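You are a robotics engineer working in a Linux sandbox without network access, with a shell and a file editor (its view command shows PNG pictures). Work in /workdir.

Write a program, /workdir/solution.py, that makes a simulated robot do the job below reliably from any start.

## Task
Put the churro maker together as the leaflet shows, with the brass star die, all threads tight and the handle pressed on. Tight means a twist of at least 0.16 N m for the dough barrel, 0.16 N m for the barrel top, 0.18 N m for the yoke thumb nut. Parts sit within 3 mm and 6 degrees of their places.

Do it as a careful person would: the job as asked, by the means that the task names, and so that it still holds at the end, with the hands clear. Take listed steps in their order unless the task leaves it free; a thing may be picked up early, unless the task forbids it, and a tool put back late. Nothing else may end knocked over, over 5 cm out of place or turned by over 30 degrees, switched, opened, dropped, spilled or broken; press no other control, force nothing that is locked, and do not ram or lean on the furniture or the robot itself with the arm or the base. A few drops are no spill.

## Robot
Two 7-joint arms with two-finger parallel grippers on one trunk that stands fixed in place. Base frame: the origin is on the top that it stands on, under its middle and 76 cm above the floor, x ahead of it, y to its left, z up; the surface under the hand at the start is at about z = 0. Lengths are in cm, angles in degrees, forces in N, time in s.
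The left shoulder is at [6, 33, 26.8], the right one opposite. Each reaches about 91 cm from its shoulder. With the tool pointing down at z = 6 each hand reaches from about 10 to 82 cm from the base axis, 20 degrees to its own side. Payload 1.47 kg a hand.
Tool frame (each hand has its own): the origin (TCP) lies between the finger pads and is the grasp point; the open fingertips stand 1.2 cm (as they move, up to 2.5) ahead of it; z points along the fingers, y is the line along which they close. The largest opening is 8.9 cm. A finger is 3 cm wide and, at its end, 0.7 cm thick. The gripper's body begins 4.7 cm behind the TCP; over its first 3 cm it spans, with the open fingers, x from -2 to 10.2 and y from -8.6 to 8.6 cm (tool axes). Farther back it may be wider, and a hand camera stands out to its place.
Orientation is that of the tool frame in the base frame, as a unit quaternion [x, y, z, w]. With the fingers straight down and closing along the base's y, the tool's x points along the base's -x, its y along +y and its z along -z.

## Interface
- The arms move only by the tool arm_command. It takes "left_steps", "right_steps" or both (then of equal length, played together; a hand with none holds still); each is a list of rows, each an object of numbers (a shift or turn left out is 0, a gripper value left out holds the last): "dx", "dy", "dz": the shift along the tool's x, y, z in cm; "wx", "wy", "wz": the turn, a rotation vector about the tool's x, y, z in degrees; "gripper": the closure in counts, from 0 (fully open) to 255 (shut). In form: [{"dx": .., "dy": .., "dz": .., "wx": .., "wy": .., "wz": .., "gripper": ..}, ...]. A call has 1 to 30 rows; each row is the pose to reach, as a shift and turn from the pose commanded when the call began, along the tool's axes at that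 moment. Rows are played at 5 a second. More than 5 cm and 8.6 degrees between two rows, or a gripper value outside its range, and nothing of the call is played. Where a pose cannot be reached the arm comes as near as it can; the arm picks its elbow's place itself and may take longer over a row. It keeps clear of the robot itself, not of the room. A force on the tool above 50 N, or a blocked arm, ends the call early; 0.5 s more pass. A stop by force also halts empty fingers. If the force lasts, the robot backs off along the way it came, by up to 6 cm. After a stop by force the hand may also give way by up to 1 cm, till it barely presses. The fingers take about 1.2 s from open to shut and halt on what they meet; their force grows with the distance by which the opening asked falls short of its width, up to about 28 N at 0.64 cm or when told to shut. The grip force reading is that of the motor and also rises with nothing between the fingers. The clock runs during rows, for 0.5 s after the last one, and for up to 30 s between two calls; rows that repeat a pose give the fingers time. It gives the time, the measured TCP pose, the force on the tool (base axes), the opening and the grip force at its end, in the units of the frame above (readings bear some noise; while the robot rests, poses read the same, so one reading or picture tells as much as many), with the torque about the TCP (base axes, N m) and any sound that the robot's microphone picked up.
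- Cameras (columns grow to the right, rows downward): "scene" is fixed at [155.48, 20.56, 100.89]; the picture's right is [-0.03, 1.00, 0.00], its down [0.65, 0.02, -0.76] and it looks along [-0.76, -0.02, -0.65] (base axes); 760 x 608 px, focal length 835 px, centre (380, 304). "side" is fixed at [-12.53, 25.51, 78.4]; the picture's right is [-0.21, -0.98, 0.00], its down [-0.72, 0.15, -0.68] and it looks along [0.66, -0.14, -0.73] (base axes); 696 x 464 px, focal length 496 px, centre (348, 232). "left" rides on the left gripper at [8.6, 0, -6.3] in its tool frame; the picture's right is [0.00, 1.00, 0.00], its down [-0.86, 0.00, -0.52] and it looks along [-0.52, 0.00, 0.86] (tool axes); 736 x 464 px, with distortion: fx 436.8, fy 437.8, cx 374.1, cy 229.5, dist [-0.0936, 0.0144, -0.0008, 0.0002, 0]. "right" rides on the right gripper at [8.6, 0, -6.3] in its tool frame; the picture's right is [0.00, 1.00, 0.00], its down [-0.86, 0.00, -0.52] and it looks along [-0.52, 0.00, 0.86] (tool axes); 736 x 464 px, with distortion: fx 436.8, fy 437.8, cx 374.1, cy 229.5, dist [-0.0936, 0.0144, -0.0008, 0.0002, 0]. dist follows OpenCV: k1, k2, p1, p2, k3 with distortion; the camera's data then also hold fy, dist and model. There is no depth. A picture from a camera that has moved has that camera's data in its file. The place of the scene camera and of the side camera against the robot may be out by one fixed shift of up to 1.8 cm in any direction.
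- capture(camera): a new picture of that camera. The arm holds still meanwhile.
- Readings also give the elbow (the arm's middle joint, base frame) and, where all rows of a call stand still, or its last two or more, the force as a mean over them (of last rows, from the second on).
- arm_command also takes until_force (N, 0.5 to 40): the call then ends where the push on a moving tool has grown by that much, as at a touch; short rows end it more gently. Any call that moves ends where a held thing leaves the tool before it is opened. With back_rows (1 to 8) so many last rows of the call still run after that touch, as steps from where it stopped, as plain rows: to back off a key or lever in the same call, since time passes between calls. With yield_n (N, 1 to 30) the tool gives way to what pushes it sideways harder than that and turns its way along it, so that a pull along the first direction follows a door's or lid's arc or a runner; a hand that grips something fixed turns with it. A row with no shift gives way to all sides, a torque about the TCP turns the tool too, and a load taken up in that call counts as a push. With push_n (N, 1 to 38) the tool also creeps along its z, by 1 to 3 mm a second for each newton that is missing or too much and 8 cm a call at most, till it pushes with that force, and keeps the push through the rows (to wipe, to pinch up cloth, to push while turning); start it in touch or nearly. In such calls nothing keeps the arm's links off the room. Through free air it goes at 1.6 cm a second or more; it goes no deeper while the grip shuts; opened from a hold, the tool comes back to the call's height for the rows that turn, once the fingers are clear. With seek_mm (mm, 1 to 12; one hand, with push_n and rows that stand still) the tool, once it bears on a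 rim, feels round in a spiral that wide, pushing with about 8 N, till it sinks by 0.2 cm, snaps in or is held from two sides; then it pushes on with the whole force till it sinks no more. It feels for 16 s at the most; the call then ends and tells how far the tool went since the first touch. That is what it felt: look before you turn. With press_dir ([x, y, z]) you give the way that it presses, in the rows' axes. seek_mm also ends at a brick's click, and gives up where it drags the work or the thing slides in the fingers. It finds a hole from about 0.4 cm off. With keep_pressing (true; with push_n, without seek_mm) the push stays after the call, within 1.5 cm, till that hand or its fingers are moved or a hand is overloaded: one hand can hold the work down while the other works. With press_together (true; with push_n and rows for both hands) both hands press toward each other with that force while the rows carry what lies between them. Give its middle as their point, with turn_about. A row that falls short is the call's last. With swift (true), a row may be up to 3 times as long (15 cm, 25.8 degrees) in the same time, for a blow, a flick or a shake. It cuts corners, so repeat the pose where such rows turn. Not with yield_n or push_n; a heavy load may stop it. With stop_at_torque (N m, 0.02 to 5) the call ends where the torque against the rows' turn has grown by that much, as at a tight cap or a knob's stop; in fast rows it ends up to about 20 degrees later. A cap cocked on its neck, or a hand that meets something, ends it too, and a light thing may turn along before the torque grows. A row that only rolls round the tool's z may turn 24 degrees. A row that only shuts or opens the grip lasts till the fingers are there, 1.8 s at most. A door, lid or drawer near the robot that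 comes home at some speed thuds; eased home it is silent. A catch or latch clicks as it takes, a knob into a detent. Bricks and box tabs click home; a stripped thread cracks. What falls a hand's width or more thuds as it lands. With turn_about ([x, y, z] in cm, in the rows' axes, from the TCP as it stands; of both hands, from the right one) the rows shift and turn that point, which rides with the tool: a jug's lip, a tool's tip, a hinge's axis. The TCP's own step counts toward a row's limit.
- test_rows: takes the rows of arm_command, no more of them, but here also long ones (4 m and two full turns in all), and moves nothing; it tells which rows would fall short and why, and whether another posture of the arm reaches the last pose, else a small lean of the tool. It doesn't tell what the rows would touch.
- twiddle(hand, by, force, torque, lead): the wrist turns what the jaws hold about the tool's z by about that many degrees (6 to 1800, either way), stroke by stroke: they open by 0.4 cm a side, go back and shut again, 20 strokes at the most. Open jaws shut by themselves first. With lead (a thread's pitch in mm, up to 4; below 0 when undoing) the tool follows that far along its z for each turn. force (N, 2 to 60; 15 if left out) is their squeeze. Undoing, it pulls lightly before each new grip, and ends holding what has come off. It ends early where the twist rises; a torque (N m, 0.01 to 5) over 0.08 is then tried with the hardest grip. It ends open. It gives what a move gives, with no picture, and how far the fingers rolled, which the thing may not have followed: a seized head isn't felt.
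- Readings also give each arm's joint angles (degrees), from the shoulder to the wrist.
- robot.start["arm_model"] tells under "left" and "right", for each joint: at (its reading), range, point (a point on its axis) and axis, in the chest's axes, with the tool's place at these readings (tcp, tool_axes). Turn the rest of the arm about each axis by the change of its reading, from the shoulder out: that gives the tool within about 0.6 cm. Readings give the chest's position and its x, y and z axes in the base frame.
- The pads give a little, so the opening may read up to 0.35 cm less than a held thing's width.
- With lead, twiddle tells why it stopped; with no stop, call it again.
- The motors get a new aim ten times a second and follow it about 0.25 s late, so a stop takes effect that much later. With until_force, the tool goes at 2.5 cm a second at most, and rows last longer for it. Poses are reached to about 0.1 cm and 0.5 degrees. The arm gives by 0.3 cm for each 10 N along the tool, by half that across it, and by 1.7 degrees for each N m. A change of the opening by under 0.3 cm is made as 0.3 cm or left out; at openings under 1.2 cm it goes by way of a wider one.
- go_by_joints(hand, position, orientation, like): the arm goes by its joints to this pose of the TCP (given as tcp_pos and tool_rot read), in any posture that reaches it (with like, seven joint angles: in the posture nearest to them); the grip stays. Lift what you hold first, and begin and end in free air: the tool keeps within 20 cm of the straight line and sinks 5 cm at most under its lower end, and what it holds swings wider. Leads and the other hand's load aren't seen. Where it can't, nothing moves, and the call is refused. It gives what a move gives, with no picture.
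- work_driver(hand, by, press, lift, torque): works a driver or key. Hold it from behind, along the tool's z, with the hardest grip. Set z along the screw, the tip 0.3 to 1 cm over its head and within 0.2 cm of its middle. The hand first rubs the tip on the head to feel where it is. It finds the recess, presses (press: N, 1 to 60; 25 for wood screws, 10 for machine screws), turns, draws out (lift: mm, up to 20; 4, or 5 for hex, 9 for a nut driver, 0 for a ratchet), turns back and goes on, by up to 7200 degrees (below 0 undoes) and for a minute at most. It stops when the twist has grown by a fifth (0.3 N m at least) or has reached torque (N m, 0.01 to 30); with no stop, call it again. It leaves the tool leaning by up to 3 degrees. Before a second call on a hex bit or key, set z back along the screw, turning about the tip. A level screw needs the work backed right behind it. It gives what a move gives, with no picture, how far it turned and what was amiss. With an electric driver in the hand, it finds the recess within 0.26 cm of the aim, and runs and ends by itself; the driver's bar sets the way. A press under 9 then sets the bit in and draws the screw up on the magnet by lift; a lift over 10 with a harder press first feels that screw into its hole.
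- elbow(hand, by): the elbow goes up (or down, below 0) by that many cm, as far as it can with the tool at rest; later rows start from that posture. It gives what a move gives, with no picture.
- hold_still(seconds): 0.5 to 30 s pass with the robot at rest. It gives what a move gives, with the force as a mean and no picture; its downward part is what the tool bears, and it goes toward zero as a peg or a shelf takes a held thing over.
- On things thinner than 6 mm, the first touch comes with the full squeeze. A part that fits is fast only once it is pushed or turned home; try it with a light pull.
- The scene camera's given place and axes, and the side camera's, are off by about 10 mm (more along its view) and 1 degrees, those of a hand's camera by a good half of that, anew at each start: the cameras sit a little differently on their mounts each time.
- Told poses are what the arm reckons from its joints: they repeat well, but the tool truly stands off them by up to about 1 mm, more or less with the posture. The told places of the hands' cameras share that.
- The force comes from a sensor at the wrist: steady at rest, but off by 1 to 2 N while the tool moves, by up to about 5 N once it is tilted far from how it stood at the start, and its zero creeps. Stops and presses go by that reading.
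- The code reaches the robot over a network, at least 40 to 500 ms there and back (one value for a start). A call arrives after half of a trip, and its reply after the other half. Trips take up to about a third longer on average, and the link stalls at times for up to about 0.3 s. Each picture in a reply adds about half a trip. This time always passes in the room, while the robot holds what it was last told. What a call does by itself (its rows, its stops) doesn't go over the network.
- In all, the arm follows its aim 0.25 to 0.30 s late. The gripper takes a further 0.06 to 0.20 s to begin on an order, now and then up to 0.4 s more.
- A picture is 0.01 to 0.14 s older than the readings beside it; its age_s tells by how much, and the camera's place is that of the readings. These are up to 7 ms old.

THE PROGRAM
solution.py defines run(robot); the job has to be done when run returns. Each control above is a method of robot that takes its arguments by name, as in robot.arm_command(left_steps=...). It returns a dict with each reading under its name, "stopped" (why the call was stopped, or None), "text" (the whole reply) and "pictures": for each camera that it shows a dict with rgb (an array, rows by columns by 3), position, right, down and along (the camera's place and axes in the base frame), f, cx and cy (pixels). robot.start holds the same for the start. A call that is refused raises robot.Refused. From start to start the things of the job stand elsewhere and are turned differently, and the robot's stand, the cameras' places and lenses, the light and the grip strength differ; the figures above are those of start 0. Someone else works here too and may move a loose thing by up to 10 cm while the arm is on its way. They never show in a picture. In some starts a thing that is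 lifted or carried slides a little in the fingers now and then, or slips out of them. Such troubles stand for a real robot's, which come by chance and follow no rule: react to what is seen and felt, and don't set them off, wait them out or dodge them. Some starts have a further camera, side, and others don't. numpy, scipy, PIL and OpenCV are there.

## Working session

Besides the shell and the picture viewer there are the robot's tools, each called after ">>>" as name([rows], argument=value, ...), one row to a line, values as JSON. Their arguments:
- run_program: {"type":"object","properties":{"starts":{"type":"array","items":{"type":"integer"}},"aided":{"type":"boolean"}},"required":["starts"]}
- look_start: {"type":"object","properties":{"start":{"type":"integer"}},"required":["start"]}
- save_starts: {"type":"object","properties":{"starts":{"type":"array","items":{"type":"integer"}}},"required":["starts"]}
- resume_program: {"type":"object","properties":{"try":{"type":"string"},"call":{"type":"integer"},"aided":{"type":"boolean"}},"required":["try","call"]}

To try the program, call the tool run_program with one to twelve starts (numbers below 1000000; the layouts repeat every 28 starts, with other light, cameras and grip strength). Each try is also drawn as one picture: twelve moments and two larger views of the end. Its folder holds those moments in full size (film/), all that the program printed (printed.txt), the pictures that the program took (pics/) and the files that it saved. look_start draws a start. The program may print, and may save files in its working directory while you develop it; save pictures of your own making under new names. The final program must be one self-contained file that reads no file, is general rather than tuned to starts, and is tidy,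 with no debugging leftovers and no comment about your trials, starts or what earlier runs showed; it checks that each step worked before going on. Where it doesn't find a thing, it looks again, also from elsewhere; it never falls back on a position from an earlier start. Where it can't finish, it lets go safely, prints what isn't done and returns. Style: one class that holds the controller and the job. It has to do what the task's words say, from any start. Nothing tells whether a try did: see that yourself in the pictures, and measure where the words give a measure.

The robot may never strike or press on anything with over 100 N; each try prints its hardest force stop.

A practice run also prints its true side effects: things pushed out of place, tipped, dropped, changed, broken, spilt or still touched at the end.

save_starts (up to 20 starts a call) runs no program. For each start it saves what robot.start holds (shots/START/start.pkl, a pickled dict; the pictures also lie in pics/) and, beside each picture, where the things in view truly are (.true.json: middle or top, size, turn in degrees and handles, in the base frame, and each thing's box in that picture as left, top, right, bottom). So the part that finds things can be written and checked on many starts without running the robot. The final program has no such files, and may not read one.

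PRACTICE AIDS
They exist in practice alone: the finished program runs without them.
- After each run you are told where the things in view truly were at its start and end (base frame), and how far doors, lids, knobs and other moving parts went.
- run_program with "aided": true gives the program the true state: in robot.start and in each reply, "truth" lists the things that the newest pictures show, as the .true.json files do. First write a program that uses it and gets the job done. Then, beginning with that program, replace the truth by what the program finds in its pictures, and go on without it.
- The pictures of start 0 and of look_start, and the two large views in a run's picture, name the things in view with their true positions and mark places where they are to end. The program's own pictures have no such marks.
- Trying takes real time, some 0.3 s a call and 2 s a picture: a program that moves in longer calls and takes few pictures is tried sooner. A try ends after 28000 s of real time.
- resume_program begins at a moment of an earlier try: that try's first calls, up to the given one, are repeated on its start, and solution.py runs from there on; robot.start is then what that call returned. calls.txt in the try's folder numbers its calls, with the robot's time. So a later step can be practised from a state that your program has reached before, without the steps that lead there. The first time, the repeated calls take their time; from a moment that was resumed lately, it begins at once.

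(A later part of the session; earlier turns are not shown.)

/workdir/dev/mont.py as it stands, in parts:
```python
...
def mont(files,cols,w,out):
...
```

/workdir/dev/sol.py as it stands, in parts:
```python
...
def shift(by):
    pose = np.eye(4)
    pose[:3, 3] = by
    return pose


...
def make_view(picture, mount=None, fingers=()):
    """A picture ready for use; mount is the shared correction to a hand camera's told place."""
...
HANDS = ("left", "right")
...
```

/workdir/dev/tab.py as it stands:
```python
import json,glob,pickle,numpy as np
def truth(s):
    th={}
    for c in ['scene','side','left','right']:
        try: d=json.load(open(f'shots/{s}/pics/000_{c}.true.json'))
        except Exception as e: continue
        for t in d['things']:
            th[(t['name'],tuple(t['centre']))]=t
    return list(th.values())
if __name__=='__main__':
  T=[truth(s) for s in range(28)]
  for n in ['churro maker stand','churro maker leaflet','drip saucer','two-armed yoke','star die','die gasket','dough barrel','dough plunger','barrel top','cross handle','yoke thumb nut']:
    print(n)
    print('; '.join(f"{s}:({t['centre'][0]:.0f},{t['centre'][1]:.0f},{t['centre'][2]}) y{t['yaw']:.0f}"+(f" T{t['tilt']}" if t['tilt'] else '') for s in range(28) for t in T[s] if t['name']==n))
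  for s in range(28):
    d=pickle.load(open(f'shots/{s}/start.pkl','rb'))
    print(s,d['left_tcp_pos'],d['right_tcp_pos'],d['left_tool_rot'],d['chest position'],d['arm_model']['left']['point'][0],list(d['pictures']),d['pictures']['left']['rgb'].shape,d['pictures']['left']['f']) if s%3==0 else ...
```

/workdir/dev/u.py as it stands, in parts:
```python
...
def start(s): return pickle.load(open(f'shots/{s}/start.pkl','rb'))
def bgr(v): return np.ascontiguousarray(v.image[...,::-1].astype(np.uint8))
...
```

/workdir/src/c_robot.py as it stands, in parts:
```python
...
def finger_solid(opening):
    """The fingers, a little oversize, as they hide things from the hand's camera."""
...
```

```bash
cd /workdir
cat >> dev/u.py <<'E'
def records(run):
    L=[]
    for f in sorted(glob.glob(f'runs/{run}/rec*.pkl')): L+=pickle.load(open(f,'rb'))
    return L
def unpack(o): return dict(o,pictures={k:dict(p,rgb=cv2.imdecode(p['rgb'],1)) for k,p in o['pictures'].items()})
def tool_of(o,h):
    T=shift(o[h+'_tcp_pos']); T[:3,:3]=Rotation.from_quat(o[h+'_tool_rot']).as_matrix(); return T
def load(run,mounts=None,only=None):
    mounts={h:np.eye(4) for h in HANDS} if mounts is None else mounts; V=[]; T={}
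    for n,(name,k,o) in enumerate(records(run)):
        if isinstance(o,str): continue
        if 'left_tcp_pos' in o: st=o
        for t in o.get('truth') or []: T[(t['name'],tuple(t['centre']))]=t
        if name=='capture' and (only is None or n in only):
            h=k['camera']; p=unpack(o)['pictures'][h]
            v=make_view(p,mounts[h],[(finger_solid(st[h+'_opening']),tool_of(st,h))]) if h in HANDS else make_view(p)
            v.hand=h; v.n=n; v.truth=o.get('truth'); v.state=st; V.append(v)
    return V,list(T.values()),mounts
def label(im,t): cv2.putText(im,t,(3,22),0,.8,(0,0,0),4); cv2.putText(im,t,(3,22),0,.8,(0,255,0),2); return im
E
cat > /tmp/t.py <<'E'
import sys; sys.path.insert(0,'/workdir/dev')
from u import *
V,T,M=load('009_start44'); mont([label(bgr(v)[:464],f'{i} #{v.n}') for i,v in enumerate(V)],4,480,'v/a.png')
for v in V: print(v.n,[(t['centre'],t['yaw']) for t in v.truth if 'leaflet' in t['name']],end=';')
E
python3 /tmp/t.py; grep -v capture runs/009_start44/log.txt | cut -c1-200; grep -h -i "refused\|short\|heard" runs/009*/log.txt | cut -c1-250 | head
```

```text
5 [([32.0, 33.0, 13.3], 47.0)];7 [];9 [];11 [];13 [];15 [];17 [];19 [];21 [([32.0, 33.0, 13.3], 47.0)];23 [([32.0, 33.0, 13.3], 47.0)];25 [([32.0, 33.0, 13.3], 47.0)];28 [([32.0, 33.0, 13.3], 47.0)];30 [([32.0, 33.0, 13.3], 47.0)];32 [([32.0, 33.0, 13.3], 47.0)];34 [([32.0, 33.0, 13.3], 47.0)];36 [([32.0, 33.0, 13.3], 47.0)];38 [([32.0, 33.0, 13.3], 47.0)];40 [([32.0, 33.0, 13.3], 47.0)];42 [([32.0, 33.0, 13.3], 47.0)];44 [([32.0, 33.0, 13.3], 47.0)];46 [([32.0, 33.0, 13.3], 47.0)];48 [([32.0, 33.0, 13.3], 47.0)];50 [([32.0, 33.0, 13.3], 47.0)];  #1 arm l t1 p[41.21,20.84,36.02] q[55,-24,-28,115,-11,86,-150] F[0.1,0.0,-0.2] Tz0.01 w8.87/0.1 
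  #2 arm r t3 p[54.94,-33.12,36.02] q[109,-38,-79,90,-38,97,-152] F[-0.1,0.0,0.0] Tz-0.01 w8.87/0.0 
  #3 go_ r t7 p[21.01,-58.97,39.92] q[-56,-32,-2,118,-2,94,-138] F[-0.3,-0.1,0.2] Tz0.0 w8.87/0.0 
  #4 go_ l t9 p[30.56,50.25,39.98] q[-34,-32,0,118,0,94,-140] F[0.1,0.2,0.0] Tz0.0 w8.87/0.0 
  #6 go_ l t12 p[59.68,1.23,29.84] q[30,33,2,61,-1,87,-119] F[0.1,-0.1,0.0] Tz0.0 w8.87/0.1 
  #8 go_ l t15 p[59.78,1.37,29.87] q[30,33,0,60,0,87,0] F[0.1,-0.1,0.2] Tz0.0 w8.87/0.0 
  #10 go_ l t19 p[59.78,1.37,29.92] q[32,32,-2,61,1,87,120] F[0.2,0.0,0.1] Tz0.0 w8.87/0.0 
  #12 go_ l t23 p[59.82,-18.54,31.97] q[37,43,4,49,17,67,-45] F[0.1,-0.2,0.1] Tz0.0 w8.87/0.0 
  #14 go_ l t27 p[30.34,-12.81,31.99] q[76,15,-2,85,-25,91,116] F[0.4,0.1,0.0] Tz0.01 w8.87/0.1 
  #16 go_ l t28 p[39.6,-12.87,31.97] q[58,20,0,77,-10,85,99] F[0.2,0.1,0.2] Tz-0.01 w8.87/0.1 
  #18 go_ l t32 p[39.69,-12.83,32.0] q[47,10,5,92,4,69,-29] F[0.1,0.0,-0.4] Tz0.0 w8.87/0.1 
  #20 go_ l t34 p[59.74,1.36,17.88] q[28,33,3,80,-2,67,-119] F[0.1,0.0,-0.1] Tz0.0 w8.87/0.1 
  #22 go_ l t38 p[59.74,1.32,17.94] q[32,33,-1,80,1,67,-1] F[0.2,0.0,0.0] Tz0.01 w8.87/0.0 
  #24 go_ l t41 p[59.75,1.36,17.91] q[32,32,-2,80,1,67,119] F[0.1,0.0,0.1] Tz0.0 w8.87/0.0 
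  #26 go_ l t44 p[30.68,50.15,40.02] q[-35,-32,0,118,0,94,119] F[0.2,0.0,-0.1] Tz0.0 w8.87/0.0 
  #27 go_ r t46 p[59.7,1.47,29.87] q[33,37,-1,53,0,90,-120] F[0.2,0.0,0.2] Tz0.0 w8.87/0.0 
  #29 hol r t47 p[59.78,1.33,29.89] q[33,37,-1,53,0,90,-120] F[-0.2,0.2,0.1] Tz0.0 w8.87/0.1 
  #31 go_ r t51 p[59.72,1.36,29.91] q[33,37,-2,53,1,90,0] F[0.3,0.1,0.3] Tz0.01 w8.87/0.1 
  #33 hol r t52 p[59.73,1.37,29.9] q[33,37,-2,53,1,90,0] F[0.2,0.1,0.4] Tz0.01 w8.87/0.1 
  #35 go_ r t55 p[59.77,1.37,29.92] q[33,37,0,53,0,90,120] F[-0.2,0.2,0.4] Tz0.0 w8.87/0.1 
  #37 hol r t56 p[59.77,1.37,29.92] q[33,37,0,53,0,90,120] F[-0.1,0.2,0.4] Tz0.0 w8.87/0.0 
  #39 go_ r t58 p[59.75,1.31,15.91] q[33,37,-1,77,0,66,120] F[0.0,0.1,0.4] Tz0.0 w8.87/0.0 
  #41 hol r t59 p[59.74,1.32,15.92] q[33,36,-1,77,0,66,120] F[-0.1,0.0,0.7] Tz0.01 w8.87/0.0 
  #43 go_ r t62 p[59.73,1.39,15.88] q[32,37,1,77,-1,67,1] F[-0.2,-0.1,0.4] Tz0.0 w8.87/0.1 
  #45 hol r t63 p[59.73,1.39,15.87] q[32,37,1,77,-1,67,1] F[-0.3,0.0,0.3] Tz0.0 w8.87/0.0 
  #47 go_ r t66 p[59.76,1.34,15.93] q[32,37,1,77,-1,67,-120] F[-0.3,0.0,0.5] Tz0.0 w8.87/0.1 
  #49 hol r t68 p[59.74,1.36,15.93] q[32,37,1,77,-1,67,-120] F[-0.2,0.3,0.5] Tz0.0 w8.87/0.0 
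END sim 68 real 73 cpu 2 calls 50
```

View /workdir/v/a.png

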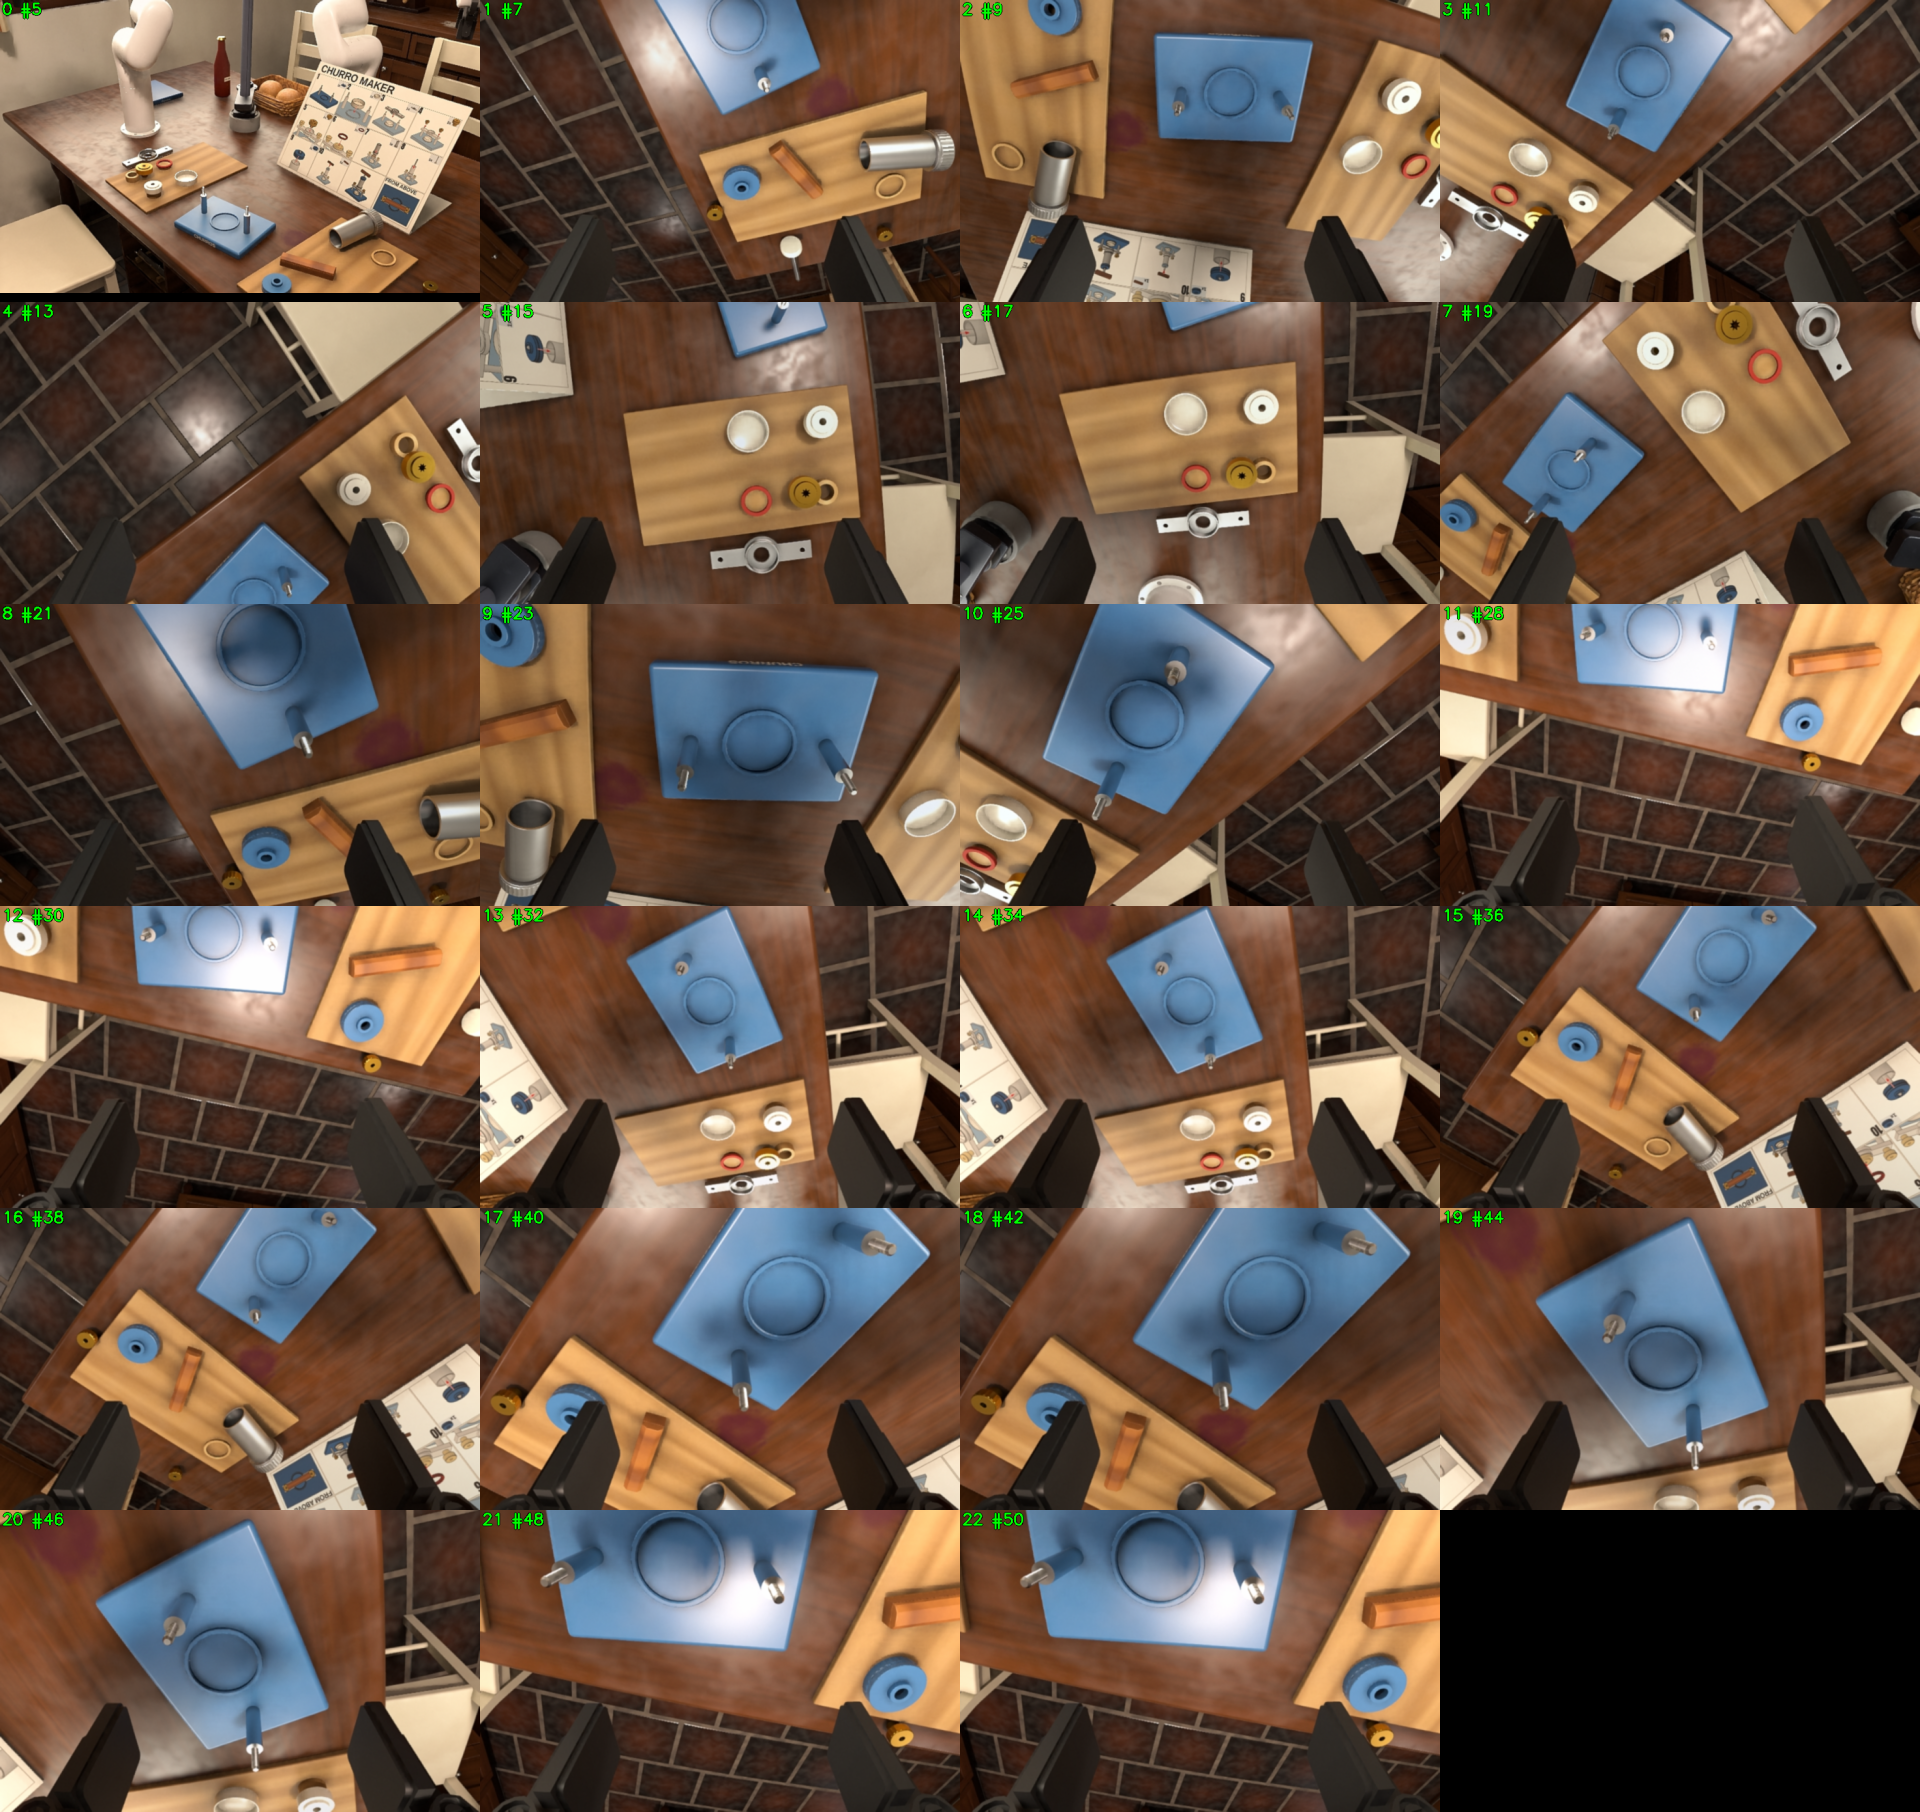

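```bash
cd /workdir && ls -la . src dev runs && wc -l src/*.py dev/*.py
```

```text
.:
total 88
drwxr-xr-x  9 agent agent  4096 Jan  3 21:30 .
drwxr-xr-x 22 root  root   4096 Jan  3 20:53 ..
drwxr-xr-x  2 agent agent  4096 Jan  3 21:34 dev
drwxr-xr-x  2 agent agent  4096 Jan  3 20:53 pics
drwxr-xr-x 20 agent agent  4096 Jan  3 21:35 runs
drwxr-xr-x 30 agent agent  4096 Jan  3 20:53 shots
-rw-r--r--  1 agent agent 47492 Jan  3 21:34 solution.py
drwxr-xr-x  2 agent agent  4096 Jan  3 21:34 src
drwxr-xr-x  3 agent agent  4096 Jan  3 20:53 start0
drwxr-xr-x  2 agent agent  4096 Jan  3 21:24 v

dev:
total 136
drwxr-xr-x 2 agent agent  4096 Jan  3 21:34 .
drwxr-xr-x 9 agent agent  4096 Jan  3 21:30 ..
-rw-r--r-- 1 agent agent  1454 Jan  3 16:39 arm.py
-rwxr-xr-x 1 agent agent   280 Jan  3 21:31 build.sh
-rw-r--r-- 1 agent agent   686 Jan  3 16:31 cam.py
-rw-r--r-- 1 agent agent   911 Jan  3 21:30 crop.py
-rw-r--r-- 1 agent agent  4296 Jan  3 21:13 e1.py
-rw-r--r-- 1 agent agent   811 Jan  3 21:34 e2.py
-rw-r--r-- 1 agent agent  1222 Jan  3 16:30 kin.py
-rw-r--r-- 1 agent agent  1588 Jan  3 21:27 lay.py
-rw-r--r-- 1 agent agent  2369 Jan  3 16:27 lib0.py
-rw-r--r-- 1 agent agent  2199 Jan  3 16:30 lib1.py
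-rw-r--r-- 1 agent agent  3716 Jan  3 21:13 lib2.py
-rw-r--r-- 1 agent agent  6638 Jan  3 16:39 meas.py
-rw-r--r-- 1 agent agent  1890 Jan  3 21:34 mock.py
-rw-r--r-- 1 agent agent   715 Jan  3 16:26 mont.py
-rw-r--r-- 1 agent agent  2291 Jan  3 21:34 rec.py
-rw-r--r-- 1 agent agent   397 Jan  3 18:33 show.py
-rw-r--r-- 1 agent agent 44390 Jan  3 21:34 sol.py
-rw-r--r-- 1 agent agent  1380 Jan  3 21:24 t.py
-rw-r--r-- 1 agent agent  1079 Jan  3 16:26 tab.py
-rw-r--r-- 1 agent agent  2971 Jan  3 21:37 u.py

runs:
total 80
drwxr-xr-x 20 agent agent 4096 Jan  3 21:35 .
drwxr-xr-x  9 agent agent 4096 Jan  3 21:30 ..
drwxr-xr-x  2 agent agent 4096 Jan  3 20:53 003_start0
drwxr-xr-x  2 agent agent 4096 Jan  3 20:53 004_start0
drwxr-xr-x  2 agent agent 4096 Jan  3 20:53 005_start0
drwxr-xr-x  2 agent agent 4096 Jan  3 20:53 006_start11
drwxr-xr-x  2 agent agent 4096 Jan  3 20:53 007_start11
drwxr-xr-x  2 agent agent 4096 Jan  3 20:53 007_start20
drwxr-xr-x  4 agent agent 4096 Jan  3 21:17 008_start13
drwxr-xr-x  4 agent agent 4096 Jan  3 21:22 008_start39
drwxr-xr-x  4 agent agent 4096 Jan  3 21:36 009_start29
drwxr-xr-x  4 agent agent 4096 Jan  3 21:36 009_start31
drwxr-xr-x  4 agent agent 4096 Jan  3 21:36 009_start32
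drwxr-xr-x  4 agent agent 4096 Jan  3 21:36 009_start37
drwxr-xr-x  4 agent agent 4096 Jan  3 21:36 009_start40
drwxr-xr-x  4 agent agent 4096 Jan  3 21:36 009_start44
drwxr-xr-x  4 agent agent 4096 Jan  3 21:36 009_start45
drwxr-xr-x  4 agent agent 4096 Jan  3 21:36 009_start49
drwxr-xr-x  4 agent agent 4096 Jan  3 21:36 009_start50
drwxr-xr-x  4 agent agent 4096 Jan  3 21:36 009_start55

src:
total 64
drwxr-xr-x 2 agent agent  4096 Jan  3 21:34 .
drwxr-xr-x 9 agent agent  4096 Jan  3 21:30 ..
-rw-r--r-- 1 agent agent  6930 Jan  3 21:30 a_geometry.py
-rw-r--r-- 1 agent agent  3737 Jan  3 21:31 b_things.py
-rw-r--r-- 1 agent agent  6602 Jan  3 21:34 c_robot.py
-rw-r--r-- 1 agent agent 12341 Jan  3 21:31 d_vision.py
-rw-r--r-- 1 agent agent  3150 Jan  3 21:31 e_find.py
-rw-r--r-- 1 agent agent  8437 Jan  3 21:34 f_motion.py
-rw-r--r-- 1 agent agent  3193 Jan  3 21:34 g_survey.py
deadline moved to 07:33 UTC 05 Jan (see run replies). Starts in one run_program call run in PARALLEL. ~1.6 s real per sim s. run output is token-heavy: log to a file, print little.
run 007: slips-out are FREQUENT (3 of 7 picks): call stops with 'the held thing left the tool'; things mostly land upright. Must react only (no dodging/triggering). weights: yoke1.4N die1.9 plunger1.2 top.55 nut.5. barrel body dia 4.7, rod dia 1.2, handle 2.2. gasket is soft: opening 4.15 holds it (finger force ~0.6). left: +wz lowers j7. Hitting j7 limit swings the elbow wildly. swift gives no faster roll.
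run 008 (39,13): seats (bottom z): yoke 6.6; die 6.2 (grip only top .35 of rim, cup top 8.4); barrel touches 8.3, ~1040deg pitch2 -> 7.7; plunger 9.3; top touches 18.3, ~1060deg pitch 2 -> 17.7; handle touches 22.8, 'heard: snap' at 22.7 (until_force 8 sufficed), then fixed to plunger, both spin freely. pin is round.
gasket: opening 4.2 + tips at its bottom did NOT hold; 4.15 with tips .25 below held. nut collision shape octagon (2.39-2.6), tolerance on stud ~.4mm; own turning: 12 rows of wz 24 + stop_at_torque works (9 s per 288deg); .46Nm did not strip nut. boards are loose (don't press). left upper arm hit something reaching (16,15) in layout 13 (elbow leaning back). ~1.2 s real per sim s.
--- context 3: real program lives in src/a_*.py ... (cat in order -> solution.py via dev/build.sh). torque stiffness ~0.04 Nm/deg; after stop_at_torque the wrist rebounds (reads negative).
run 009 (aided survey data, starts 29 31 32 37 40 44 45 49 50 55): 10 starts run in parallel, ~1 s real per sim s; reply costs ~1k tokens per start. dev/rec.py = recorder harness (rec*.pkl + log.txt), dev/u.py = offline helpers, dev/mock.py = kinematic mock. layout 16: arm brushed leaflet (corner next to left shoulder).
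   171 src/a_geometry.py
    62 src/b_things.py
   127 src/c_robot.py
   230 src/d_vision.py
    54 src/e_find.py
   177 src/f_motion.py
    59 src/g_survey.py
     1 dev/arm.py
    12 dev/cam.py
    13 dev/crop.py
    59 dev/e1.py
    14 dev/e2.py
    25 dev/kin.py
    21 dev/lay.py
    49 dev/lib0.py
    41 dev/lib1.py
    58 dev/lib2.py
   100 dev/meas.py
    26 dev/mock.py
    14 dev/mont.py
    39 dev/rec.py
     7 dev/show.py
   880 dev/sol.py
    15 dev/t.py
    17 dev/tab.py
    44 dev/u.py
  2315 total
```

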